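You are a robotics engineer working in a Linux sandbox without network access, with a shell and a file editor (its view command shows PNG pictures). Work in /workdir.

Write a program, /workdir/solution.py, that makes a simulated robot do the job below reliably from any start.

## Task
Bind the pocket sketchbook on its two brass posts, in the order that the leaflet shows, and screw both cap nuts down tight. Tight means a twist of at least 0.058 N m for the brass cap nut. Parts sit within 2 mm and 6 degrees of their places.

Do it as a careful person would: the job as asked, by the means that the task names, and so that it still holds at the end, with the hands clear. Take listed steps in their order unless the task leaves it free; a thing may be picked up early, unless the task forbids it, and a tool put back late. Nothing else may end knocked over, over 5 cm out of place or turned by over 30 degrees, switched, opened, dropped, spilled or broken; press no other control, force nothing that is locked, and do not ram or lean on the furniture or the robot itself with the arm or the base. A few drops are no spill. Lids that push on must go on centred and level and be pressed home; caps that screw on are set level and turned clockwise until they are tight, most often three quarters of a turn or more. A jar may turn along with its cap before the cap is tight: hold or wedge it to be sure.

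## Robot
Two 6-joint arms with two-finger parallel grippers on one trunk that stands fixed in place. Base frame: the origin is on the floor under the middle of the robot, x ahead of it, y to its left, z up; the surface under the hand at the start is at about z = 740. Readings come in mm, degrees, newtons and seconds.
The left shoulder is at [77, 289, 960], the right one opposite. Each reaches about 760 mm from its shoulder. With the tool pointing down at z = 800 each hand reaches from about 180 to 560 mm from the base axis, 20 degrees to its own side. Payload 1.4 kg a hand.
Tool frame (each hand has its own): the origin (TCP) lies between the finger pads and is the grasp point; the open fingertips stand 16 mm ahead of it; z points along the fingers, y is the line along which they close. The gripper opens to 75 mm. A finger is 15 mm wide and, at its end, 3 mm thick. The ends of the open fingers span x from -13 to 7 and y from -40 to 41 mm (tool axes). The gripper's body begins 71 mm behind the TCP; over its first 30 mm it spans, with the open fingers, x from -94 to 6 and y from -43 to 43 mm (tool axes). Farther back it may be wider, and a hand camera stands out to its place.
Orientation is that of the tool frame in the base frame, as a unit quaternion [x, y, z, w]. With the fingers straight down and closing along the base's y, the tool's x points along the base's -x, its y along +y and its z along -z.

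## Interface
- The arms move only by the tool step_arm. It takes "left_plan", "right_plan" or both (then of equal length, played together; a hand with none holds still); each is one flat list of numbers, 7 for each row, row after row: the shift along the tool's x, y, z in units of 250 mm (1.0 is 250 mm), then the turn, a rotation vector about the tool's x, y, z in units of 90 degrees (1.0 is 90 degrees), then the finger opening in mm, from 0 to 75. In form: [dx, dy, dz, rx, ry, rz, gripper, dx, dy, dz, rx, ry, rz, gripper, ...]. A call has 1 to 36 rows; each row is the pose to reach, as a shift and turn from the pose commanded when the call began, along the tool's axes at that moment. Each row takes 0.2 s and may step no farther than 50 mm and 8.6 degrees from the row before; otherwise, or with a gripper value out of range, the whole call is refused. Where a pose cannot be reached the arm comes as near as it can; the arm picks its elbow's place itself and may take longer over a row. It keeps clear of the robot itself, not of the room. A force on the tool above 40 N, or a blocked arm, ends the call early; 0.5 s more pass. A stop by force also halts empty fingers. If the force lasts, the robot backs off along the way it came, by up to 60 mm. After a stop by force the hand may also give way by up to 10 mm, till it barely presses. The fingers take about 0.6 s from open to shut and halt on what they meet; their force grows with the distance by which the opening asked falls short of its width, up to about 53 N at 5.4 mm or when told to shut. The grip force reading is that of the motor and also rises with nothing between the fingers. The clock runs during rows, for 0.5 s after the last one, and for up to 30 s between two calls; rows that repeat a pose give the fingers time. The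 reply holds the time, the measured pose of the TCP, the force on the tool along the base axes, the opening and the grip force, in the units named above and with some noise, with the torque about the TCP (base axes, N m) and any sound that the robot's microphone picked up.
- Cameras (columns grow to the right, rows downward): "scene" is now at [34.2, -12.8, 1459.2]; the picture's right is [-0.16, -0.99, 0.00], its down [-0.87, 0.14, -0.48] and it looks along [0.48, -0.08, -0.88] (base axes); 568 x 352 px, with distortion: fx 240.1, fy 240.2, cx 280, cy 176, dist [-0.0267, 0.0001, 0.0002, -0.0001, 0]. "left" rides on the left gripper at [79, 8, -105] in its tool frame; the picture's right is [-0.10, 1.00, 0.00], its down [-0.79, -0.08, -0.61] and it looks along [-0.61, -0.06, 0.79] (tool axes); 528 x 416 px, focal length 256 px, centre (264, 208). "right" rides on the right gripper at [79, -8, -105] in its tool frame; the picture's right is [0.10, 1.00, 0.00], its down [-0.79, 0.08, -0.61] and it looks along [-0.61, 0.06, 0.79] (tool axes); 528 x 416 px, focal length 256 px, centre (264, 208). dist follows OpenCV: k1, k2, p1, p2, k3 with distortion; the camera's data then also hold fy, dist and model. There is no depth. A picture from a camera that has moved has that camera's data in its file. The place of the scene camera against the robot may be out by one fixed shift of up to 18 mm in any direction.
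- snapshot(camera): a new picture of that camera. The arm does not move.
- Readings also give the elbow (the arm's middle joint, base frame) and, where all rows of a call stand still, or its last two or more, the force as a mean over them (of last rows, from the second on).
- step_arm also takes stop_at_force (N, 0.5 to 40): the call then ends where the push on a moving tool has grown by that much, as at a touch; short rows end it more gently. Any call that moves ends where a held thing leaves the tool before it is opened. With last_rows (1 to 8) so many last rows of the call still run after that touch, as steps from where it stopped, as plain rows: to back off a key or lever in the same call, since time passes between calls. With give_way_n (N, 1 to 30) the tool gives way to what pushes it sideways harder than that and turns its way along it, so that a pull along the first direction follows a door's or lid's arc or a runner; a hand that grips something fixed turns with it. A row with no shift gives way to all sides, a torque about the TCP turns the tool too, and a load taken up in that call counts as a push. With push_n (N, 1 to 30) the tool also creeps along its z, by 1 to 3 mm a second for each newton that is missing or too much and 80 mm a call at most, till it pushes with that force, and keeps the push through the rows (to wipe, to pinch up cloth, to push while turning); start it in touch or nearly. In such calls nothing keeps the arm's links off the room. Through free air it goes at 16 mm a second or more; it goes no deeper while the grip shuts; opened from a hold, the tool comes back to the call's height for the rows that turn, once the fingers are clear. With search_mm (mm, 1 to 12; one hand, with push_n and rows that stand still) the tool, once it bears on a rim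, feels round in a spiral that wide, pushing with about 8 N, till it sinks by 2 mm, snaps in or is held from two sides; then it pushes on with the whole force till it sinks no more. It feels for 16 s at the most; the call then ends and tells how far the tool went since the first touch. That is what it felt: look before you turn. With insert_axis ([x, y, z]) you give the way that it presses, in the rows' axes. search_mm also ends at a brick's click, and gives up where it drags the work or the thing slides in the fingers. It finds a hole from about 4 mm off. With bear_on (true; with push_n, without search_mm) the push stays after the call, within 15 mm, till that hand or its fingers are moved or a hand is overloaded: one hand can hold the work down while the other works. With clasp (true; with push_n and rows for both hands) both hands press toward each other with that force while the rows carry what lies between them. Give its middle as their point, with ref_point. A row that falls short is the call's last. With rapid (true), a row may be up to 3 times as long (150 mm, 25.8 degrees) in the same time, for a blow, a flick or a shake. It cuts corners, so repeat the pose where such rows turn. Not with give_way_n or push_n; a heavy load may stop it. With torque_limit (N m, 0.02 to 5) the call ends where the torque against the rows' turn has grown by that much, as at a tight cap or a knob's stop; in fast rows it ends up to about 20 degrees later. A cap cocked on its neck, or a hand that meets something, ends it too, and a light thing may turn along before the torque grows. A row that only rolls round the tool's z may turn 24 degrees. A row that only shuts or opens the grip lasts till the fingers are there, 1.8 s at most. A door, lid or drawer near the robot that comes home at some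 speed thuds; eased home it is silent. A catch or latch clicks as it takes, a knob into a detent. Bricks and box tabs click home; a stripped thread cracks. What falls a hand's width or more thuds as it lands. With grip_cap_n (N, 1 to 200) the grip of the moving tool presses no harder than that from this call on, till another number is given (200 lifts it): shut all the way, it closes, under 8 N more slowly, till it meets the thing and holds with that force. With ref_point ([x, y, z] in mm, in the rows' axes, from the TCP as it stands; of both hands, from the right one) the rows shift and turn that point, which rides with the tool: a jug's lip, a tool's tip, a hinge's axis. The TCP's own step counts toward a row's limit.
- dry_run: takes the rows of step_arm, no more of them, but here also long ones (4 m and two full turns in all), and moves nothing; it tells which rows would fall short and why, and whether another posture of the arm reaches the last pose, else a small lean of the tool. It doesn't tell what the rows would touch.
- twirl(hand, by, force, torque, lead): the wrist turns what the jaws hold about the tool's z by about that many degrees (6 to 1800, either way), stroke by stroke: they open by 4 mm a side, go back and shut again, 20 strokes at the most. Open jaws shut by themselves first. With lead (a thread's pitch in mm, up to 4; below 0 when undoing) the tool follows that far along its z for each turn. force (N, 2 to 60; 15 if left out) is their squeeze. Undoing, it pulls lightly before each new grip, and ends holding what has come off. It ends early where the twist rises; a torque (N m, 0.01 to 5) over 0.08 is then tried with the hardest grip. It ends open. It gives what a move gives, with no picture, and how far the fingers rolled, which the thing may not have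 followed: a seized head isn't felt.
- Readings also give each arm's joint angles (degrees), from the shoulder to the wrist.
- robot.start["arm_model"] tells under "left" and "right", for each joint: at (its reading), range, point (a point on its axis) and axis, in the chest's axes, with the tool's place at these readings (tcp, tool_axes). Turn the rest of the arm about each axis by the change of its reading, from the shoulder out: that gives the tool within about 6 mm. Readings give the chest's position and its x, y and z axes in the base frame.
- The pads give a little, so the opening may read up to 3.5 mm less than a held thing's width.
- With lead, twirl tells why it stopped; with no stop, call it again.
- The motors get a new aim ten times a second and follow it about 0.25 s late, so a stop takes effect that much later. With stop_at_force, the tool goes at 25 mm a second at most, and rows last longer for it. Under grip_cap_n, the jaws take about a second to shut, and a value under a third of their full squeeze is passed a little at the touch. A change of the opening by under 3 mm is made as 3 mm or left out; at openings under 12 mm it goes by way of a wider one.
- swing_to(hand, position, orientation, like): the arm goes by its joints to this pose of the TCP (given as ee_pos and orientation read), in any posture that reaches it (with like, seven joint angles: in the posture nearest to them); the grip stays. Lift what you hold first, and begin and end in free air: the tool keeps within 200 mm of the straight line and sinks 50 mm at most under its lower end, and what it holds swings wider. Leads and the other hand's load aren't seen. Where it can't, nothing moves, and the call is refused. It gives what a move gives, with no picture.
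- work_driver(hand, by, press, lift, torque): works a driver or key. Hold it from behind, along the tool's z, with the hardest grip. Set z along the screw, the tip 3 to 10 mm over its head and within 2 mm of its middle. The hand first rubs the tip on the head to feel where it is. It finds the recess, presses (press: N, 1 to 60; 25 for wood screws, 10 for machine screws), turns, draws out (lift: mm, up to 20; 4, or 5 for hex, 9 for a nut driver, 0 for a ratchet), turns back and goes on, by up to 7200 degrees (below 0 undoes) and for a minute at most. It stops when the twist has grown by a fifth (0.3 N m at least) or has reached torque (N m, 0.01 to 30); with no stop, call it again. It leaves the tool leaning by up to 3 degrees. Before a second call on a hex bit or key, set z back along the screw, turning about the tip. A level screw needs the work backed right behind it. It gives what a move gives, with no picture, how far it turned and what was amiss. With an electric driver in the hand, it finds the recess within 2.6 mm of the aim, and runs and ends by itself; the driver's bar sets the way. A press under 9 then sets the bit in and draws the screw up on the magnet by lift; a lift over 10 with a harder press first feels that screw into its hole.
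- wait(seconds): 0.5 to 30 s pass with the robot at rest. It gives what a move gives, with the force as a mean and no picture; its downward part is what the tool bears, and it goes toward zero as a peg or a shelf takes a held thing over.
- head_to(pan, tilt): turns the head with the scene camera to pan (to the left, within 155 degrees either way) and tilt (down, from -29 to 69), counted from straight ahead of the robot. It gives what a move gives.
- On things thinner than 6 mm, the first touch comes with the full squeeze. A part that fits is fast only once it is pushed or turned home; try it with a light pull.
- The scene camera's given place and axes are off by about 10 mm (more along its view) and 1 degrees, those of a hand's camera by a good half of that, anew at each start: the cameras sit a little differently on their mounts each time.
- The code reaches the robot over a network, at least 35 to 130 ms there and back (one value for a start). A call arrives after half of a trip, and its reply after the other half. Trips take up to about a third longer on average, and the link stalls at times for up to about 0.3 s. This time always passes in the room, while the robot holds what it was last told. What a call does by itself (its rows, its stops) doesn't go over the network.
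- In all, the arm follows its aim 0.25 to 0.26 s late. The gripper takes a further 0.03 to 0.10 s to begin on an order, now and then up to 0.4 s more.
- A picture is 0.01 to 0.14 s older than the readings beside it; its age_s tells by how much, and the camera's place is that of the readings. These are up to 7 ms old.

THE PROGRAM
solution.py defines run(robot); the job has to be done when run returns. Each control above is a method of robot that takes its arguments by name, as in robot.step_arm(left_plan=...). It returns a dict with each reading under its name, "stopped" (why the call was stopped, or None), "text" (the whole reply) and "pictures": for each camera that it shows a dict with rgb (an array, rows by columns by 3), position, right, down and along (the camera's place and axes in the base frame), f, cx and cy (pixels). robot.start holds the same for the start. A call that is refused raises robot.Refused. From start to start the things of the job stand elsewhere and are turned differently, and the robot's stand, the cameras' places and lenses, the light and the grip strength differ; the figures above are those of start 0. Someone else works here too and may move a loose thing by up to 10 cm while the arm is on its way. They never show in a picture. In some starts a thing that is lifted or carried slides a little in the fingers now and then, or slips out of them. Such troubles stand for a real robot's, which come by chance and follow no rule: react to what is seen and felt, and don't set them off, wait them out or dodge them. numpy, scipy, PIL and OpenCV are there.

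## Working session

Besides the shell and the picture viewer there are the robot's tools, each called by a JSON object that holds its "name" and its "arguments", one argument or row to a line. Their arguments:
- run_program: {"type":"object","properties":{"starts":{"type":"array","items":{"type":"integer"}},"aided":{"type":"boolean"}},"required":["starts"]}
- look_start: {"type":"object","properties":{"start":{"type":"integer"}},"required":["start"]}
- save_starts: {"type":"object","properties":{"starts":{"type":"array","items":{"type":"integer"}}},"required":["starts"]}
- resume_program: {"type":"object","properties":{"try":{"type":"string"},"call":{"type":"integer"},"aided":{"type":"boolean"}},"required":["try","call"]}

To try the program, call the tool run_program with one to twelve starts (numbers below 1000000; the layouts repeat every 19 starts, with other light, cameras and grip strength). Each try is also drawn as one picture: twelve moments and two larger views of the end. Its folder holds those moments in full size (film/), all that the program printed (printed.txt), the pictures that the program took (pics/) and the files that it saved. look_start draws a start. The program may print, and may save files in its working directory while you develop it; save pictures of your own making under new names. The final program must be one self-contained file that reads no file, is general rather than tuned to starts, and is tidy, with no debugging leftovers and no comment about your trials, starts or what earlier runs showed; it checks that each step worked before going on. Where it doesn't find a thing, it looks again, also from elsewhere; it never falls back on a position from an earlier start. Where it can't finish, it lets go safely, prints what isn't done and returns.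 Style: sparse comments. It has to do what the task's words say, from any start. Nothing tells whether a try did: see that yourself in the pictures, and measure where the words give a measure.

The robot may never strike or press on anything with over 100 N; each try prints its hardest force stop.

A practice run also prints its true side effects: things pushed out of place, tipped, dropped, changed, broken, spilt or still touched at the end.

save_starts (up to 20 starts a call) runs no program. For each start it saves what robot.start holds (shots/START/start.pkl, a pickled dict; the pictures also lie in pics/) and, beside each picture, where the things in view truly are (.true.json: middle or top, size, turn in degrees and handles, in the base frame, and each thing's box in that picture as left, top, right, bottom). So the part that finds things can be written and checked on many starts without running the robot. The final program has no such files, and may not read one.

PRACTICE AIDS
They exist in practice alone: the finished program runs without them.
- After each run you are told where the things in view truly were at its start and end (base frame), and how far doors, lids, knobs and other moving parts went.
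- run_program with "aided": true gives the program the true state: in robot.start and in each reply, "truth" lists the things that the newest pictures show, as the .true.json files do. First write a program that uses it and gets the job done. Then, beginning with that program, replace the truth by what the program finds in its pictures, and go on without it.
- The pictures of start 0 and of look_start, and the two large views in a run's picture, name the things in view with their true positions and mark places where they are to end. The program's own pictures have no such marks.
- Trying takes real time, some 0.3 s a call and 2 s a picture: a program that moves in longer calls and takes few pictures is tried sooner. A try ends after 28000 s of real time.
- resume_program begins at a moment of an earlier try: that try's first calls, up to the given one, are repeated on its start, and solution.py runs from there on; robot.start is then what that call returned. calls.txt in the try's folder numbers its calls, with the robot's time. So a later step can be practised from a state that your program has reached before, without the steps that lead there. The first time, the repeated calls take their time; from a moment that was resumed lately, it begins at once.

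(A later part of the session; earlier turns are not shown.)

```bash
cd /workdir; cat dev/p1_core.py dev/p2_plates.py
```

```text
"""Bind the pocket sketchbook: stack six parts on the two posts and screw both cap nuts down."""
import cv2
import numpy as np
from scipy.optimize import linear_sum_assignment
from scipy.spatial.transform import Rotation

UP = np.array([0., 0., 1.])


# ---------------------------------------------------------------- geometry (mm, degrees)

def frame(R=np.eye(3), t=(0, 0, 0)):
    M = np.eye(4)
    M[:3, :3], M[:3, 3] = R, t
    return M


def rot(v):
    return cv2.Rodrigues(np.radians(np.asarray(v, float)))[0]


def rotvec(R):
    return Rotation.from_matrix(R[:3, :3]).as_rotvec(degrees=True)


def shift(x=0, y=0, z=0):
    return frame(t=(x, y, z))


def turn(x=0, y=0, z=0):
    return frame(rot((x, y, z)))


def flat(x, y, z, yaw=0):
    return frame(rot((0, 0, yaw)), (x, y, z))


def inv(M):
    return frame(M[:3, :3].T, -M[:3, :3].T @ M[:3, 3])


def apply(M, X):
    return np.asarray(X, float) @ M[:3, :3].T + M[:3, 3]


def norm(v):
    return np.linalg.norm(v, axis=-1)


def unit(v):
    return v / np.maximum(norm(v), 1e-9)[..., None]


def wrap(a):
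    return (a + 180) % 360 - 180


def yaw_of(M):
    return np.degrees(np.arctan2(M[1, 0], M[0, 0]))


def tilt_of(M):
    return np.degrees(np.arccos(np.clip(M[2, 2], -1, 1)))


def levelled(M, z=None):
    return flat(M[0, 3], M[1, 3], M[2, 3] if z is None else z, yaw_of(M))


def twist(M):
    return np.r_[M[:3, 3], rotvec(M)]


def untwist(d):
    return frame(rot(d[3:]), d[:3])


def ramp(x, low, high):
    return np.clip((x - low) / (high - low), 0, 1)


# ---------------------------------------------------------------- edge models and their fit to a picture
# A model has a row for each edge sample: point, tangent, direction away from the plain side.

def line(a, b, out, step):
    a, b = np.asarray(a, float), np.asarray(b, float)
    n = max(1, int(round(norm(b - a) / step)))
    X = a + (np.arange(n)[:, None] + .5) / n * (b - a)
    return np.c_[X, np.tile(unit(b - a), (n, 1)), np.tile(out, (n, 1))]


def arc(centre, radius, angles, sense=1):
    a = np.radians(angles)
    radial = np.c_[np.cos(a), np.sin(a), 0 * a]
    return np.c_[centre + radius * radial, np.cross(UP, radial), sense * radial]


class View:
    """A picture, the pose of its camera, and the pixels that the hand hides."""

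    def __init__(self, pic, pose=None):
        self.f, self.centre = pic['f'], np.array([pic['cx'], pic['cy']]) - .5
        rgb = np.ascontiguousarray(pic['rgb'][..., :3], np.uint8)
        if pic.get('dist') is not None:
            K = np.array([[self.f, 0, self.centre[0]], [0, pic.get('fy', self.f), self.centre[1]], [0, 0, 1]])
            square = K.copy()
            square[1, 1] = self.f
            rgb = cv2.undistort(rgb, K, np.array(pic['dist'], float), None, square)
        self.rgb = rgb.astype(np.float32)
        self.log = np.log(self.rgb + 30)
        axes = Rotation.from_matrix(np.array([pic['right'], pic['down'], pic['along']]).T).as_matrix()
        self.given = frame(axes, pic['position'])
        self.pose = self.given if pose is None else pose
        self.hidden = np.zeros(rgb.shape[:2], np.uint8)

    def pixels(self, X):
        return X[..., :2] / np.maximum(X[..., 2:], 1) * self.f + self.centre

    def project(self, X):
        return self.pixels(apply(inv(self.pose), X))

    def ray(self, uv):
        d = (np.asarray(uv, float) - self.centre) / self.f
        return np.concatenate([d, np.ones_like(d[..., :1])], -1) @ self.pose[:3, :3].T

    def on_level(self, uv, z):
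        d = self.ray(uv)
        return self.pose[:3, 3] + d * (z - self.pose[2, 3]) / np.minimum(d[..., 2:], -1e-3)

    def sample(self, image, uv, how=cv2.INTER_LINEAR):
        shape = uv.shape[:-1]
        uv = uv.reshape(shape[0], -1, 2).astype(np.float32)
        out = cv2.remap(image, uv, None, how, borderMode=cv2.BORDER_REPLICATE)
        return out.reshape(shape + image.shape[2:])

    def sees(self, uv, hidden=None):
        h, w = self.hidden.shape
        inside = (uv[..., 0] > 2) & (uv[..., 1] > 2) & (uv[..., 0] < w - 3) & (uv[..., 1] < h - 3)
        return inside & (self.sample(self.hidden if hidden is None else hidden, uv, cv2.INTER_NEAREST) == 0)

    def cover(self, mask, X, margin):
        """Mark the convex hull of camera-frame points in a mask."""
        hull = cv2.convexHull(np.clip(self.pixels(X), -3000, 3000).round().astype(np.int32))
        cv2.fillConvexPoly(mask, hull, 1)
        cv2.polylines(mask, [hull], True, 1, 2 * margin + 1)
        return mask

    def trace(self, M, model):
        """Pixels and outward normals of a model at the camera-frame pose M."""
        X = apply(M, model[:, :3])
        uv = self.pixels(X)
        along = self.pixels(X + .1 * model[:, 3:6] @ M[:3, :3].T) - uv
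        out = self.pixels(X + .1 * model[:, 6:9] @ M[:3, :3].T) - uv
        n = unit(along[:, ::-1] * [1, -1])
        return uv, n * np.where((n * out).sum(1) < 0, -1, 1)[:, None]

    def edges(self, uv, n, reach, plain):
        """Offsets of the edges along each normal, weighted by strength and by an even surface behind them."""
        s = np.arange(-reach - plain - 1, reach + 1.6, .5)
        P = uv[:, None] + s[:, None] * n[:, None]
        side = (n[:, ::-1] * [1, -1])[:, None]
        profile = sum(self.sample(self.rgb, P + k * side, cv2.INTER_CUBIC) for k in (-1, 0, 1)) / 3
        change = profile[:, 2:] - profile[:, :-2]
        g, contrast = norm(change), norm(change / (profile[:, 1:-1] + 30))
        m = int(2 * plain) + 1
        low, mid, high, strength = g[:, m - 1:-2], g[:, m:-1], g[:, m + 1:], contrast[:, m:-1]
        behind = np.max([contrast[:, m - k:-1 - k] for k in range(4, m)], 0)
        weight = ramp(strength, .03, .13) * strength ** 2 / (strength ** 2 + 3 * behind ** 2 + 1e-9)
        weight *= (mid >= low) & (mid > high)
        offset = s[m + 1:-2] + .25 * (low - high) / np.minimum(low - 2 * mid + high, -1e-6)
        best = np.argsort(-weight, 1)[:, :4]
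        return np.take_along_axis(offset, best, 1), np.take_along_axis(weight, best, 1)

    def fit(self, M, model, reach, sigma, prior=None, hidden=None, plain=5):
        """Refine a camera-frame pose; sigma is the prior's spread along and about the model's axes.
        Returns the pose and, per sample, 1 (on an edge), 0 (not on one) or nan (out of sight)."""
        prior = M if prior is None else prior
        info = np.diag(1 / np.array(sigma, float) ** 2)
        for span, widths in ((reach, np.geomspace(reach / 1.5, .9, 7)), (2.5, (.9, .6, .45, .4, .4))):
            rows = model(M) if callable(model) else model
            uv, n = self.trace(M, rows)
            seen = self.sees(uv, hidden)
            found = np.full(len(rows), np.nan)
            if seen.sum() < 4:
                return M, found
            uv, n, X = uv[seen], n[seen], rows[seen, :3]
            offset, weight = self.edges(uv, n, span, plain)
            for width in widths:
                Xc = apply(M, X)
                r = offset - ((self.pixels(Xc) - uv) * n).sum(1)[:, None]
                w = weight * np.exp(-.5 * (r / width) ** 2)
                w /= w.sum(1, keepdims=True) + .1
                pull = np.c_[n, -(n * Xc[:, :2]).sum(1) / Xc[:, 2]] * self.f / Xc[:, 2:] @ M[:3, :3]
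                J = np.c_[pull, np.radians(np.cross(X, pull))] / (1.5 * width)
                H = J.T @ (J * w.sum(1)[:, None]) + info
                b = J.T @ (w * r).sum(1) / (1.5 * width) + info @ twist(inv(M) @ prior)
                M = M @ untwist(np.linalg.solve(H, b))
            found[seen] = ((weight > .08) & (abs(r) < .7)).any(1)
        return M, found

    def align(self, poses, model, radius, hidden=None, darker=False):
        """Of these poses, each moved about in the picture, the one that lies best on edges."""
        image = cv2.GaussianBlur(self.log, (0, 0), 1.5)
        gx, gy = cv2.Sobel(image, -1, 1, 0, scale=1 / 8), cv2.Sobel(image, -1, 0, 1, scale=1 / 8)
        steps = np.arange(-radius, radius + .1, 2.)
        moves = np.stack(np.meshgrid(steps, steps), -1).reshape(-1, 2)
        best = (-1, poses[0])
        for M in poses:
            uv, n = self.trace(M, model)
            P = uv + moves[:, None]
            g = self.sample(gx, P) * n[:, :1] + self.sample(gy, P) * n[:, 1:]
            g = g.sum(2) / 1.7 if darker else norm(g)
            seen = self.sees(P, hidden)
            score = (np.clip(g, -.1, .12) * seen).sum(1) / (seen.sum(1) + .2 * len(uv))
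            k = score.argmax()
            if score[k] > best[0]:
                depth = apply(M, model[:, :3])[:, 2].mean()
                best = score[k], shift(*moves[k] * depth / self.f) @ M
        return best[1]


def share(found):
    seen = np.isfinite(found)
    return found[seen].mean() if seen.any() else 0.
from p1_core import *  # dev
# ---------------------------------------------------------------- the flat parts
# A plate's frame: origin on its top face between the holes, x along it away from them, z up.

TABLE, BOARD, RIBS = 740., 746., 755.
POST_TOP, POST_Y, POST_R, HOLE_R, HOLE_IN = 785., 17., 2.5, 3., 11.


class Plate:
    def __init__(self, name, size, tint, tab=None):
        self.name, (self.length, self.width, self.thick), self.tab = name, size, tab
        self.tint = np.array(tint, np.float32)
        self.end = self.length - HOLE_IN
        self.mid = self.length / 2 - HOLE_IN
        w, r = self.width / 2, 3.
        rows = [line((-HOLE_IN, r - w, 0), (-HOLE_IN, w - r, 0), (-1, 0, 0), 1.5)]
        for s in (-1, 1):
            rows.append(line((r - HOLE_IN, s * w, 0), (12, s * w, 0), (0, s, 0), 1))
            rows.append(line((12, s * w, 0), (self.end - r, s * w, 0), (0, s, 0), 3))
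            rows.append(arc((r - HOLE_IN, s * (w - r), 0), r, s * np.array([110, 135, 160])))
        far = line((self.end, r - w, 0), (self.end, w - r, 0), (1, 0, 0), 2)
        if tab:
            far[:, 0] += HOLE_IN * (far[:, 1] * tab > 2)
            far = far[abs(far[:, 1] * tab - 2) > 2]
        self.outline = np.vstack(rows + [far])
        self.holes = np.vstack([arc((0, s * POST_Y, 0), HOLE_R, np.arange(0, 360, 24), -1) for s in (-1, 1)])
        self.model = self.outline if name == 'back' else np.vstack([self.outline, self.holes])
        self.box = np.array([(x, y, z) for x in (-HOLE_IN, self.end + HOLE_IN * bool(tab))
                             for y in (-w, w) for z in (0, -self.thick)])
        self.face = np.array([(x, y, 0) for x in np.linspace(8, self.end - 8, 16) for y in np.linspace(-19, 19, 6)])

    def reversed(self, M):
        return M @ flat(2 * self.mid, 0, 0, 180)


BACK = Plate('back', (160, 56, 4), (-5, 3, 2))
BLACK = Plate('black page block', (157, 54, 8), (-1.5, -1.5, -1.5))
ORANGE = Plate('orange divider', (157, 54, 3), (3, 0, -3), tab=1)
KRAFT = Plate('kraft page block', (157, 54, 8), (6, 0, -6))
PINK = Plate('pink divider', (157, 54, 3), (5, -9, 4), tab=-1)
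WHITE = Plate('white page block', (157, 54, 8), (1, 1.5, 2.5))
COVER = Plate('painted cover', (160, 56, 4), (-5, 5, 0))
ORDER = (BLACK, ORANGE, KRAFT, PINK, WHITE, COVER)


def hsv(rgb):
    out = cv2.cvtColor(np.asarray(rgb, np.float32).reshape(-1, 1, 3) / 255, cv2.COLOR_RGB2HSV)
    return np.moveaxis(out.reshape(np.shape(rgb)), -1, 0)


def looks_like(plate, view, M):
    """0 to 1: how well the colours at this camera-frame pose suit the plate."""
    uv = view.pixels(apply(M, plate.face))
    rgb = view.sample(view.rgb, uv)[view.sees(uv)]
    if len(rgb) < 20:
        return 0.
    h, s, v = hsv(rgb)

    def hue(centre, width):
        return ramp(abs(wrap(h - centre)), width + 8, width)

    if plate in (BACK, COVER):
        green = np.mean(hue(175, 60) * ramp(s, .1, .2))
        spread = np.percentile(abs(wrap(h - np.median(h))), 70)
        return ramp(green, .25, .55) * (ramp(spread, 12, 6) if plate is BACK else ramp(spread, 6, 12))
    if plate is BLACK:
        return np.mean(ramp(s * v, .12, .06) * ramp(v, .6, .45))
    if plate is WHITE:
        return np.mean(ramp(s, .4, .15) * ramp(v, .25, .5))
    if plate is PINK:
        return np.mean(hue(335, 30) * ramp(s, .05, .2))
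    warm = np.mean(hue(34, 16) * ramp(s, .15, .25))
    strong = np.median(s + .5 * np.maximum(v - .9, 0))
    orange = .5 + .5 * np.tanh((strong - .56) / .2)
    return warm * ramp(strong, .22, .34) * (.3 + .7 * (orange if plate is ORANGE else 1 - orange))


def rectangles(view, tint, size, centre, radius, step, count=6, yaws=range(0, 180, 4)):
    """Level rectangles that stand out from their surroundings in this tint: (score, pose of the middle)."""
    image = np.dstack([cv2.GaussianBlur(view.log @ tint, (0, 0), .7), 1 - view.hidden.astype(np.float32)])
    K = np.array([[view.f, 0, view.centre[0]], [0, view.f, view.centre[1]], [0, 0, 1]])
    a, b = (int(round(v / 2 / step)) for v in size)
    r = int(radius / step)
    n = r + a + 8
    d = max(2, int(round(4.5 / step)))

    def part(image, x, y):
        return image[n - r + y:n + r + 1 + y, n - r + x:n + r + 1 + x]

    found = []
    for yaw in yaws:
        grid = flat(*centre, yaw) @ shift(-n * step, -n * step)
        H = K @ (inv(view.pose) @ grid)[:3, [0, 1, 3]] * [step, step, 1]
        top = cv2.warpPerspective(image, H, (2 * n + 1,) * 2, flags=cv2.INTER_LINEAR | cv2.WARP_INVERSE_MAP)
        top[..., 1] = top[..., 1] > .99
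        top[..., 0] *= top[..., 1]
        along, across = cv2.blur(top, (a - 2, 2)), cv2.blur(top, (2, 2 * b - 4))
        sides = [(along, x, s * (b - d), x, s * (b + d)) for x in (-a // 2, a // 2) for s in (-1, 1)]
        sides += [(across, s * (a - d - 1), 0, s * (a + d + 1), 0) for s in (-1, 1)]
        total, weight, worst = 0, 0, 1
        for strip, x0, y0, x1, y1 in sides:
            inner, outer = part(strip, x0, y0), part(strip, x1, y1)
            seen = np.minimum(inner[..., 1], outer[..., 1]) > .3
            step_up = np.tanh(inner[..., 0] / (inner[..., 1] + 1e-6) - outer[..., 0] / (outer[..., 1] + 1e-6))
            total, weight = total + step_up * seen, weight + seen
            worst = np.minimum(worst, np.where(seen, step_up, .5))
        score = cv2.GaussianBlur((.6 * total / (weight + .5) + .4 * worst).astype(np.float32) * (weight > 3), (0, 0), 1.2)
        for _ in range(count):
            _, best, _, (x, y) = cv2.minMaxLoc(score)
            found.append((best, flat(*centre, yaw) @ shift((x - r) * step, (y - r) * step)))
            cv2.circle(score, (x, y), b, -1, -1)
    kept = []
    for score, M in sorted(found, key=lambda item: -item[0]):
        if score > .1 and all(norm(M[:2, 3] - other[:2, 3]) > size[1] / 2 for _, other in kept):
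            kept.append((score, M))
    return kept[:count]


def candidates(view, plate, centre, radius, step):
    """Likely level poses of a plate, best first; which end has the holes is left open."""
    out = []
    for score, M in rectangles(view, plate.tint, (plate.length, plate.width), centre, radius, step):
        M = M @ shift(-plate.mid)
        out.append((score * looks_like(plate, view, inv(view.pose) @ M), M))
    return sorted((c for c in out if c[0] > .1), key=lambda c: -c[0])


def posts(height):
    """Outline of both posts over a face that lies this far under their tips."""
    def model(M):
        eye, rows = inv(M)[:3, 3], []
        for s in (-1, 1):
            foot = np.array([0, s * POST_Y, 0])
            away = np.degrees(np.arctan2(foot[1] - eye[1], -eye[0]))
            rim = foot + (height - 1.2) * UP
            rows.append(arc(rim, POST_R, away + np.arange(-80, 81, 20)))
            for side in (-90, 90):
                out = rot((0, 0, away + side))[:, 0]
                rows.append(line(foot + POST_R * out + 2 * UP, rim + POST_R * out, out, 2))
        rows = np.vstack(rows)
        rows[:, 6:] *= -1
        return rows
    return model


def hide_posts(view, M, height, mask):
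    for s in (-1, 1):
        ring = arc((0, s * POST_Y, 0), POST_R, np.arange(0, 360, 45))[:, :3]
        view.cover(mask, apply(M, np.vstack([ring, ring + height * UP])), 2)
    return mask


def end_marks(view, plate, M):
    """How much of the holes (or posts) shows at the origin's end; nan where that end is out of sight."""
    if plate is BACK:
        found = view.fit(M, posts(POST_TOP - TABLE - BACK.thick), 3, (.5, .5, .5, 1.5, 1.5, .3), plain=3)[1]
    else:
        found = view.fit(M, plate.holes, 2.5, (.5, .5, .1, .1, .1, .3), plain=3)[1]
    return share(found) if np.isfinite(found).mean() > .4 else np.nan


def settle(view, plate, guess, radius=10, leaning=False):
    """Fit a plate near a world pose, either way round: (quality, camera-frame pose, evidence for its way round)."""
    M = inv(view.pose) @ guess @ shift(plate.mid)
    tilts = [(a, b) for a in (-12, 0, 12) for b in (-7, 0, 7)] if leaning else [(0, 0)]
    poses = [M @ shift(z=z) @ turn(a, b, c) @ shift(-plate.mid)
             for z in (-10, 0, 10) for c in (-2.5, 0, 2.5) for a, b in tilts]
    M = view.align(poses, plate.outline[plate.outline[:, 0] <= plate.end][::3], radius)
    spread = (10, 10, 10, 6, 6, 5) if leaning else (10, 10, 10, 2, 2, 5)
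    x = plate.outline[:, 0]
    weight = np.where(x >= plate.end, 1.5, np.where(x < 12, .5, 1))
    ways = []
    for start in (M, plate.reversed(M)):
        N = view.fit(start, plate.outline, 5, spread)[0]
        N, found = view.fit(N, plate.model, 3, spread, prior=start)
        found = found[:len(x)]
        seen = np.isfinite(found)
        quality = np.sum(found[seen] * weight[seen]) / max(weight[seen].sum(), .6 * weight.sum())
        ways.append((quality * min(1, 2.5 * looks_like(plate, view, N)), N, end_marks(view, plate, N)))
    marks = np.nan_to_num([w[2] for w in ways], nan=.35) + [w[0] for w in ways]
    quality, N, _ = ways[int(marks[1] > marks[0] + .05)]
    return quality, N, np.ptp(marks)


def spot(view, plate, centre, radius, leaning=False):
    """Search a picture for a plate; gives a list of what settle gives, the likeliest first."""
    found = [settle(view, plate, M, 6, leaning) for _, M in candidates(view, plate, centre, radius, 2.5)[:2]]
    return sorted((f for f in found if f[0] > .6), key=lambda f: -f[0] - looks_like(plate, view, f[1]))


# ---------------------------------------------------------------- the nuts
# A nut's frame: origin in its middle, z toward its closed end.

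NUT_R, NUT_H = 7.5, 12.


def brass_spots(view):
    """Round spots of a nut's size that are yellower than all around them: (strength, world point)."""
    log = np.log(cv2.GaussianBlur(view.rgb, (0, 0), .6) + 10)
    yellow = .7 * log[..., 0] + 1.3 * log[..., 1] - 2 * log[..., 2]
    painted = ramp(log[..., 1] - log[..., 0] + np.maximum(log[..., 2] - log[..., 1], 0), .2, .35)
    spots = []
    for r in (3, 4, 5, 7, 9, 12, 16):
        disc, wide, wider = (cv2.getStructuringElement(cv2.MORPH_ELLIPSE, (2 * int(k * r) + 1,) * 2) for k in (1, 1.5, 2))
        filled = cv2.morphologyEx(yellow, cv2.MORPH_CLOSE, disc)
        top = np.tanh(2 * cv2.morphologyEx(filled, cv2.MORPH_TOPHAT, wide))
        ring = wider - np.pad(wide, (len(wider) - len(wide)) // 2)
        score = cv2.filter2D(top, -1, disc / disc.sum()) - cv2.filter2D(1.5 * top + painted, -1, ring / ring.sum())
        for v, u in np.argwhere((score > .4) & (score == cv2.dilate(score, wide)) & (view.hidden == 0)):
            X = view.on_level((u, v), BOARD + 3)
            if .75 < NUT_R * view.f / apply(inv(view.pose), X)[2] / r < 1.4:
                spots.append((score[v, u], X))
    kept = []
    for score, X in sorted(spots, key=lambda item: -item[0]):
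        if all(norm(X - other) > 12 for _, other in kept):
            kept.append((score, X))
    return kept


NUT_SHAPE = np.vstack([arc(z * UP, r, np.arange(0, 360, 10))[:, :3]
                       for r, z in ((6.4, -6), (NUT_R, -4.9), (NUT_R, 4.9), (6.4, 6))])


def nut_outline(M):
    """The nut's silhouette as a camera at this relative pose sees it."""
    X = apply(M, NUT_SHAPE)
    V = NUT_SHAPE[cv2.convexHull((1000 * X[:, :2] / X[:, 2:]).astype(np.float32), returnPoints=False).ravel()]
    V = np.vstack([V, V[:1]])
    ray = unit(inv(M)[:3, 3])
    run = np.r_[0, np.cumsum(norm(np.cross(np.diff(V, axis=0), ray)))]
    at = np.linspace(0, run[-1], 48, endpoint=False)
    P, Q, R = (np.c_[[np.interp(at + d, run, V[:, k], period=run[-1]) for k in range(3)]].T for d in (0, -.3, .3))
    return np.c_[P, unit(R - Q), unit(np.outer(P @ ray, ray) - P)]
```

```bash
cd /workdir; cat dev/p3_arm.py dev/p4_table.py
```

```text
from p2_plates import *  # dev
# ---------------------------------------------------------------- an arm with its camera

DOWN = turn(y=180)
FRICTION = np.array([.17, .34, .24, .22, .2, .17])
SWING = np.array([.9, 1.2, -1, 1.2, .7, .7])
# Corners of a finger's outline in the tool frame, y counted outward from its pad.
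FINGER = np.array([(5.6, .1, 16), (6.5, 2.6, 16), (6.7, 7.45, -11.5), (7, 21.2, -45), (-6.8, -.1, 14.1), (-49.6, 2, -36)])
FINGER_ROOT = np.array([(7, 0, -62), (7, 27, -62), (-70, 0, -62)])
BODY = np.array([(x, y, z) for x in (8, -94) for y in (-75, 75) for z in (-56, -75)], float)


class Trouble(Exception):
    """A step did not work out."""


def finger_outline(opening):
    rows = []
    for s in (-1, 1):
        V = (FINGER + (0, opening / 2, 0)) * (1, s, 1)
        for a, b, out, step in ((0, 1, (1, 0, 1), .8), (1, 2, (0, s, 0), 2.8), (2, 3, (0, s, 0), 3),
                                (0, 4, (0, -s, 0), 3), (4, 5, (0, -s, 0), 4)):
            rows.append(line(V[a], V[b], out, step))
    return np.vstack(rows)


def hand_pose(x, y, z, yaw=0, lean=0):
    """Tool pose with the fingers down, leaning away from the camera's side."""
    return flat(x, y, z, yaw) @ turn(y=-lean) @ DOWN


class Link:
    """The robot and its latest readings."""

    def __init__(self, robot):
        self.robot, self.now = robot, robot.start

    def call(self, name, **args):
        reply = getattr(self.robot, name)(**args)
        if 'left_ee_pos' in reply:
            self.now = reply
        return reply


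class Arm:
    def __init__(self, link, side):
        self.link, self.side, self.sign = link, side, 1 if side == 'left' else -1
        start = link.robot.start
        model = start['arm_model'][side]
        chest = frame(np.array(start['chest axes']).T, start['chest position'])
        base, shoulder, _, elbow, pitch, sway, roll = apply(chest, model['point'])
        tool = chest @ frame(np.array(model['tool_axes']).T, model['tcp'])
        wrist = roll + tool[:3, 2] * ((sway - roll) @ tool[:3, 2])
        self.base, self.offset = np.r_[base[:2], shoulder[2]], norm((shoulder - base)[:2])
        self.links = norm(elbow - shoulder), norm(pitch - elbow), norm(wrist - pitch)
        self.wrist = apply(inv(tool), wrist)
        self.slack, self.trail, self.strokes = np.zeros(6), -.7 * np.sign(SWING) * FRICTION, 0
        self.grip = min(75., self.read('opening'))
        self.mount = inv(self.reading()) @ View(start['pictures'][side]).given
        self.eye = self.mount
        self.aim, self.halt, self.load, self.held = self.reading(), None, None, None
        self.samples, self.gains = [], None
        self.calibrated = self.holding_down = False

    def read(self, name):
        return self.link.now[f'{self.side}_{name}']

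    def reading(self):
        return frame(Rotation.from_quat(self.read('orientation')).as_matrix(), self.read('ee_pos'))

    # Joints: azimuth, upper arm's rise, elbow bend, wrist bend, wrist sway, roll.
    def joints(self, M):
        a, b, c = self.links
        w = apply(M, self.wrist) - self.base
        azimuth = np.degrees(np.arctan2(w[1], w[0]))
        R = rot((0, 0, -azimuth)) @ M[:3, :3] @ DOWN[:3, :3]
        lean, sway, roll = -np.arctan2(R[0, 2], R[2, 2]), -np.arcsin(R[1, 2]), np.arctan2(R[1, 0], R[1, 1])
        r, z = np.hypot(w[0], w[1]) - self.offset - c * np.sin(lean), w[2] + c * np.cos(lean)
        bend = np.arccos(np.clip((r * r + z * z - a * a - b * b) / (2 * a * b), -1, 1))
        rise = np.arctan2(z, r) + np.arctan2(b * np.sin(bend), a + b * np.cos(bend))
        return np.r_[azimuth, np.degrees([rise, bend, rise - bend - lean + np.pi / 2, sway, roll])]

    def forward(self, q):
        a, b, c = self.links
        angles = np.radians([q[1], q[1] - q[2], q[1] - q[2] - q[3]])
        w = (self.offset + np.cos(angles) @ self.links, 0, np.sin(angles) @ self.links)
        lean = q[1] - q[2] - q[3] + 90
        return (flat(*self.base, q[0]) @ shift(*w) @ turn(y=-lean) @ turn(x=q[4]) @ turn(z=q[5]) @ DOWN
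                @ shift(*-self.wrist))

    def room(self, M):
        """Degrees left to the nearest joint limit at this pose."""
        q = self.joints(M)
        return min(q[2] - 14, 152 - q[2], 100 - q[3], 75 - abs(q[4]), 116 - abs(q[5]))

    # The true tool is tilted and lies higher or lower than read; level things in the pictures tell by how much.
    def error_basis(self, q):
        M = self.forward(q)
        columns = []
        for j in range(1, 5):
            N = self.forward(q + np.eye(6)[j])
            columns.append(np.r_[rotvec(N @ inv(M))[:2], N[2, 3] - M[2, 3]])
        stretch = (norm(M[:2, 3] - self.base[:2]) - 400) / 200
        columns = [k * c for k, c in zip((.8, .8, 2, 2), columns)] + [.5 * stretch * c for c in columns[:3]]
        columns += [.7 * np.r_[M[:2, k], 0] for k in (0, 1)] + [(.3, 0, 0), (0, .3, 0), (0, 0, 3)]
        return np.array(columns).T

    def covariance(self, a, b):
        gap = norm((a[0] - b[0]) / (40, 20, 30, 25, 15, 40))
        return a[1] @ b[1].T + np.diag([.4, .4, 1.2]) ** 2 * np.exp(-gap)

    def learn(self, q, tilt, height, noise):
        """Take in a measured error of the corrected pose at these joint angles."""
        sample = (q, self.error_basis(q), self.error(q) + np.r_[tilt, height], np.array([.25, .25, .8]) * noise)
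        self.samples = [s for s in self.samples if norm(s[0] - q) > 5][-39:] + [sample]
        K = np.block([[self.covariance(a, b) for b in self.samples] for a in self.samples])
        K += np.diag(np.concatenate([s[3] for s in self.samples]) ** 2)
        self.gains = np.linalg.solve(K, np.concatenate([s[2] for s in self.samples]))

    def error(self, q):
        if not self.samples:
            return np.zeros(3)
        here = q, self.error_basis(q)
        return np.hstack([self.covariance(here, s) for s in self.samples]) @ self.gains

    def corrected(self, M, sense=1):
        e = sense * self.error(self.joints(M))
        return frame(rot((e[0], e[1], 0)) @ M[:3, :3], M[:3, 3] + e[2] * UP)

    def pose(self):
        return self.corrected(self.reading())

    def look(self):
        view = View(self.link.call('snapshot', camera=self.side)['pictures'][self.side])
        view.tool = frame(view.given[:3, :3] @ self.mount[:3, :3].T, self.read('ee_pos'))
        view.pose = self.corrected(view.tool) @ self.eye
        for s in (-1, 1):
            V = (np.vstack([FINGER, FINGER_ROOT]) + (0, self.read('opening') / 2, 0)) * (1, s, 1)
            for part in (V[[0, 1, 2, 4, 5]], V[2:]):
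                view.cover(view.hidden, apply(inv(self.eye), part), 3)
        view.cover(view.hidden, apply(inv(self.eye), BODY), 3)
        REC(self, view)  # dev
        return view

    def level_by(self, view, *faces):
        """Correct the true pose by level faces, each a camera-frame pose and a known height."""
        tool = view.pose @ inv(self.eye)
        poses = [(view.pose @ M, height) for M, height in faces]
        normal = unit(np.median([W[:3, 2] for W, _ in poses], 0))
        rise = np.median([height + (tool - W)[:3, 3] @ normal for W, height in poses]) - tool[2, 3]
        tilt = np.degrees(np.cross(normal, UP))[:2]
        LOG('  level', self.side, tilt, rise, 'had', self.error(self.joints(view.tool)))  # dev
        self.learn(self.joints(view.tool), tilt, rise, (min(norm(M[:3, 3]) for M, _ in faces) / 150) ** 1.5)
        view.pose = self.corrected(view.tool) @ self.eye

    def calibrate(self, view):
        """Find the camera's true place on the hand from the outline of the open fingers; gives a new picture."""
        view.hidden[:] = 0
        model, nominal = finger_outline(self.read('opening')), inv(self.mount)
        M = view.align([shift(z=z) @ nominal for z in range(-21, 22, 3)], model, 34, darker=True)
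        M, found = view.fit(M, model, 5, (6, 6, 6, .4, .4, .4), prior=nominal)
        LOG('calibrate', self.side, share(found), twist(M @ self.mount))  # dev
        if share(found) > .86:
            self.eye, self.calibrated = inv(M), True
        return self.look()

    def step(self, poses, **options):
        """Command these poses, a row each; tells whether all were run."""
        self.halt = None
        while poses and not self.halt:
            count = len(poses) if len(poses) <= 30 else 24
            plan = []
            for M in poses[:count]:
                d = twist(inv(self.aim) @ M)
                plan += [*d[:3] / 250, *d[3:] / 90, self.grip]
            reply = self.link.call('step_arm', **{f'{self.side}_plan': [float(v) for v in plan]}, **options)
            self.halt = reply['stopped'] or next((v for k, v in reply.items() if 'out of reach' in k), None)
            self.aim, poses = poses[count - 1], poses[count:]
        if self.halt:
            LOG('  HALT', self.halt)  # dev
            self.aim = self.reading()
        self.slack = np.clip(self.joints(self.aim) - self.joints(self.reading()), -2.2 * FRICTION, 2.2 * FRICTION)
        return not self.halt

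    def move(self, goal, speed=30., **options):
        """Move the true tool to a pose, leading each joint by its friction; speed is in mm a row."""
        q0, q1 = self.joints(self.reading()), self.joints(self.corrected(goal, -1))
        lead = np.where(abs(q1 - q0) > .04, np.sign(q1 - q0) * FRICTION, self.slack)
        qa, qb = q0 + self.slack, q1 + lead
        A, B = self.forward(qa), self.forward(qb)
        size = max(norm(B[:3, 3] - A[:3, 3]) / speed, norm(rotvec(inv(A) @ B)) / 5.5, abs(qb - qa)[5] / 6.5)
        n = int(size) + 1
        marks = np.r_[.3 / n, np.arange(1, n) / n, 1 - np.array([.45, .15, 0, 0]) / n]
        self.aim = A
        return self.step([frame(self.forward(qa + t * (qb - qa))[:3, :3], A[:3, 3] + t * (B - A)[:3, 3])
                          for t in marks], **options)

    def go(self, goal, speed=30., within=4.):
        """Move through free air and make sure of getting there."""
        for _ in range(3):
            self.move(goal, speed)
            if self.link.now['stopped']:
                raise Trouble(f'the {self.side} arm was stopped: {self.halt}')
            miss = twist(inv(goal) @ self.pose())
            if norm(miss[:3]) + norm(miss[3:]) < within:
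                return
        if norm(miss[:3]) + norm(miss[3:]) > within + 6:
            raise Trouble(f'the {self.side} arm does not reach its goal')

    def stroke(self, goal, size=1.):
        """Come down slowly on a pose, each joint always from the same side, and learn how far they trail."""
        q = self.joints(self.corrected(goal, -1))
        self.strokes = self.strokes * (norm(q - self.joints(self.reading())) < 12)
        start, q = self.joints(self.aim), q + self.trail
        top = q + size * SWING
        n = int(max(abs(top - start).max() / 2.5, 1)) + 1
        rows = [start + (top - start) * k / n for k in range(1, n + 1)]
        rows += [q + t * size * SWING for t in (1, .7, .45, .25, .1, .04, 0, 0)]
        if not self.step([self.forward(row) for row in rows]):
            raise Trouble(f'the {self.side} arm was stopped: {self.halt}')
        self.strokes = min(self.strokes + 1, 4)
        self.trail += (np.clip(q - self.joints(self.reading()), -.9, .9) - self.trail) / (self.strokes + .3)

    def plunge(self, start, depth, **options):
        """After a stroke, go on from this pose straight down, a millimetre a row."""
        first = self.forward(self.joints(self.corrected(start, -1)) + self.trail)
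        return self.step([shift(z=-d) @ first for d in (*np.linspace(1, depth, int(depth)), depth, depth)], **options)

    def fingers(self, opening, force=None):
        self.grip = opening
        self.step([self.aim] * (3 if force else 1), **({'grip_cap_n': force} if force else {}))
        return self.read('opening')
from p3_arm import *  # dev
# ---------------------------------------------------------------- what lies where

BOARD_SIZE, BOARD_LEAD, CELL = (300., 250.), 33., 4.


def corners(M, x0, x1, half):
    return apply(M, [(x0, -half, 0), (x1, -half, 0), (x1, half, 0), (x0, half, 0)])[:, :2]


class Table:
    """World poses of the plates and nuts; the book is kept as the pose of its back."""

    def __init__(self):
        self.stack, self.places, self.nuts = [BACK], {}, []
        self.boards, self.ribs, self.known = [], [], []
        self.seen, self.spots = [], []

    def height(self):
        return TABLE + sum(plate.thick for plate in self.stack)

    def book(self):
        return levelled(self.places[BACK], self.height())

    def loose(self):
        return [plate for plate in ORDER if plate not in self.stack]

    def middle(self, plate):
        return apply(self.places[plate], (plate.mid, 0, 0))

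    def on_board(self, X, margin=0.):
        return any((abs(apply(inv(B), X)[:2]) < np.array(BOARD_SIZE) / 2 + margin).all() for B in self.boards)

    def floor(self, X):
        return BOARD if self.on_board(X) else TABLE

    def rest(self, plate, W):
        """Height of the face of a plate that lies flat at this pose."""
        X = apply(W, (plate.mid, 0, 0))
        if plate is self.stack[-1]:
            return self.height()
        if not self.boards or any(norm((X - M[:3, 3])[:2]) < 30 for M in self.ribs) and X[2] - plate.thick > RIBS - 7:
            return RIBS + plate.thick
        return self.floor(X) + plate.thick

    def absorb(self, arm, view):
        """Note all that a picture from high up shows."""
        centre = view.on_level((view.centre[0], view.centre[1] - 70), RIBS)[:2]
        found = []
        for plate in self.stack[-1:] + self.loose():
            z = self.height() if plate in self.stack else RIBS + plate.thick - 6 * bool(self.boards)
            for quality, M, way in spot(view, plate, (*centre, z), 270, leaning=bool(self.boards)):
                found.append((quality * (.3 + .7 * looks_like(plate, view, M)), plate, M, way, quality))
        flat_ones = [(M, self.rest(plate, view.pose @ M)) for score, plate, M, _, quality in found
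                     if quality > .88 and score > .6 and norm(M[:3, 3]) < 480]
        if flat_ones and not self.boards:
            arm.level_by(view, *flat_ones)
        for score, plate, M, way, _ in found:
            NOTE(view, 'seen', M=M, rows=plate.model)  # dev
            near = 1 / (1 + (norm(apply(M, (plate.mid, 0, 0))) / 450) ** 4)
            self.seen.append((score * near, score, plate, view.pose @ M, way))
        self.spots += [(score / (1 + (norm(X - view.pose[:3, 3]) / 520) ** 4), X, id(view)) for score, X in brass_spots(view)]

    def resolve(self):
        """Share the sightings out among the plates; tells whether all were found."""
        plates, groups = self.stack[-1:] + self.loose(), []
        for sighting in sorted(self.seen, key=lambda s: -s[0]):
            X = apply(sighting[3], (sighting[2].mid, 0, 0))
            group = min(groups, key=lambda g: norm((g[0] - X)[:2]), default=None)
            if group and norm((group[0] - X)[:2]) < 45:
                group[1].append(sighting)
            elif abs(X[2] - RIBS) < 40:
                groups.append((X, [sighting]))
        votes = np.array([[sum(s[0] for s in members if s[2] is plate) for plate in plates]
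                          for _, members in groups]).reshape(-1, len(plates))
        merit = votes / (votes.max(1, keepdims=True) + .3)
        self.places = {}
        for i, j in zip(*linear_sum_assignment(-merit)):
            if merit[i, j] > .25:
                plate = plates[j]
                LOG('  found', plate.name, groups[i][0].round(), merit[i, j])  # dev
                members = [s for s in groups[i][1] if s[2] is plate]
                W = members[0][3]
                if sum(s[0] * s[4] * (s[3][:3, 0] @ W[:3, 0]) for s in members) < 0:
                    W = plate.reversed(W)
                self.put(plate, W)
        if len(self.places) == len(plates) and not self.boards:
            self.lay_boards()
        self.resolve_nuts()
        return len(self.places) == len(plates)

    def put(self, plate, W):
        if plate in self.stack:
            self.places[BACK] = levelled(W, TABLE + BACK.thick)
        else:
            self.places[plate] = levelled(W, self.rest(plate, W))

    def lay_boards(self):
        """The parts lie side by side toward the far end of their two boards."""
        plates = sorted(ORDER, key=lambda plate: self.middle(plate)[1])
        for three in (plates[:3], plates[3:]):
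            yaw = np.median([wrap(2 * yaw_of(self.places[plate])) / 2 for plate in three])
            M = flat(*np.median([self.middle(plate) for plate in three], 0)[:2], BOARD, yaw)
            self.boards.append(M @ shift(-BOARD_LEAD))
            self.ribs += [M @ shift(y=y) for y in (-85, 0, 85)]
            self.known.append(corners(self.boards[-1], -BOARD_SIZE[0] / 2, BOARD_SIZE[0] / 2, BOARD_SIZE[1] / 2))
        self.known.append(corners(self.places[BACK], -HOLE_IN, BACK.end, BACK.width / 2))
        self.known = cv2.convexHull(np.vstack(self.known).astype(np.float32))

    def resolve_nuts(self):
        groups = []
        for score, X, source in sorted(self.spots, key=lambda s: -s[0]):
            group = next((g for g in groups if norm(g[1] - X) < 45 and source not in g[2]), None)
            if group:
                group[0] += score ** 3 / 2
                group[2].append(source)
            else:
                groups.append([score ** 3, X, [source]])
        for group in groups:
            X = group[1]
            if len(self.known):
                group[0] *= ramp(cv2.pointPolygonTest(self.known, tuple(X[:2]), True), -170, -60)
                group[0] *= ramp(max(B[0, 3] for B in self.boards) + 200 - X[0], 0, 70)
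            for plate, W in self.places.items():
                if (abs(apply(inv(W), X)[:2] - (plate.mid, 0)) < (plate.length / 2, plate.width / 2)).all():
                    group[0] *= .1
        groups.sort(key=lambda g: -g[0])
        LOG('nuts', *['%.2f@%d,%d' % (g[0], *g[1][:2]) for g in groups[:6]])  # dev
        self.nuts = [flat(*X[:2], self.floor(X) + NUT_H / 2) for score, X, _ in groups if score > .08]

    def relief(self, ignored):
        """Height map of everything but one thing, and the map of the ground known to be table."""
        z, known = np.full((400, 400), TABLE, np.float32), np.zeros((400, 400), np.uint8)
        shapes = [(corners(B, -BOARD_SIZE[0] / 2, BOARD_SIZE[0] / 2, BOARD_SIZE[1] / 2), BOARD) for B in self.boards]
        shapes += [(corners(M, -60, 60, 20), RIBS) for M in self.ribs]
        shapes += [(corners(W, -HOLE_IN, plate.box[:, 0].max(), plate.width / 2), POST_TOP if plate is BACK else W[2, 3])
                   for plate, W in self.places.items() if plate is not ignored]
        shapes += [(corners(flat(*W[:3, 3]), -9, 9, 9), W[2, 3] + NUT_R) for W in self.nuts[:3] if W is not ignored]
        for shape, height in shapes:
            cv2.fillConvexPoly(z, cells(shape), height)
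        cv2.fillConvexPoly(known, cells(self.known), 1)
        return z, grown(known, 12)


def cells(points):
    return ((np.asarray(points)[..., :2] + (400, 800)) / CELL).round().astype(np.int32)


def grown(grid, margin):
    return cv2.dilate(grid, cv2.getStructuringElement(cv2.MORPH_ELLIPSE, (2 * int(margin / CELL) + 1,) * 2))


def under(grid, points):
    at = np.clip(cells(points), 0, 399)
    return grid[at[..., 1], at[..., 0]]
```

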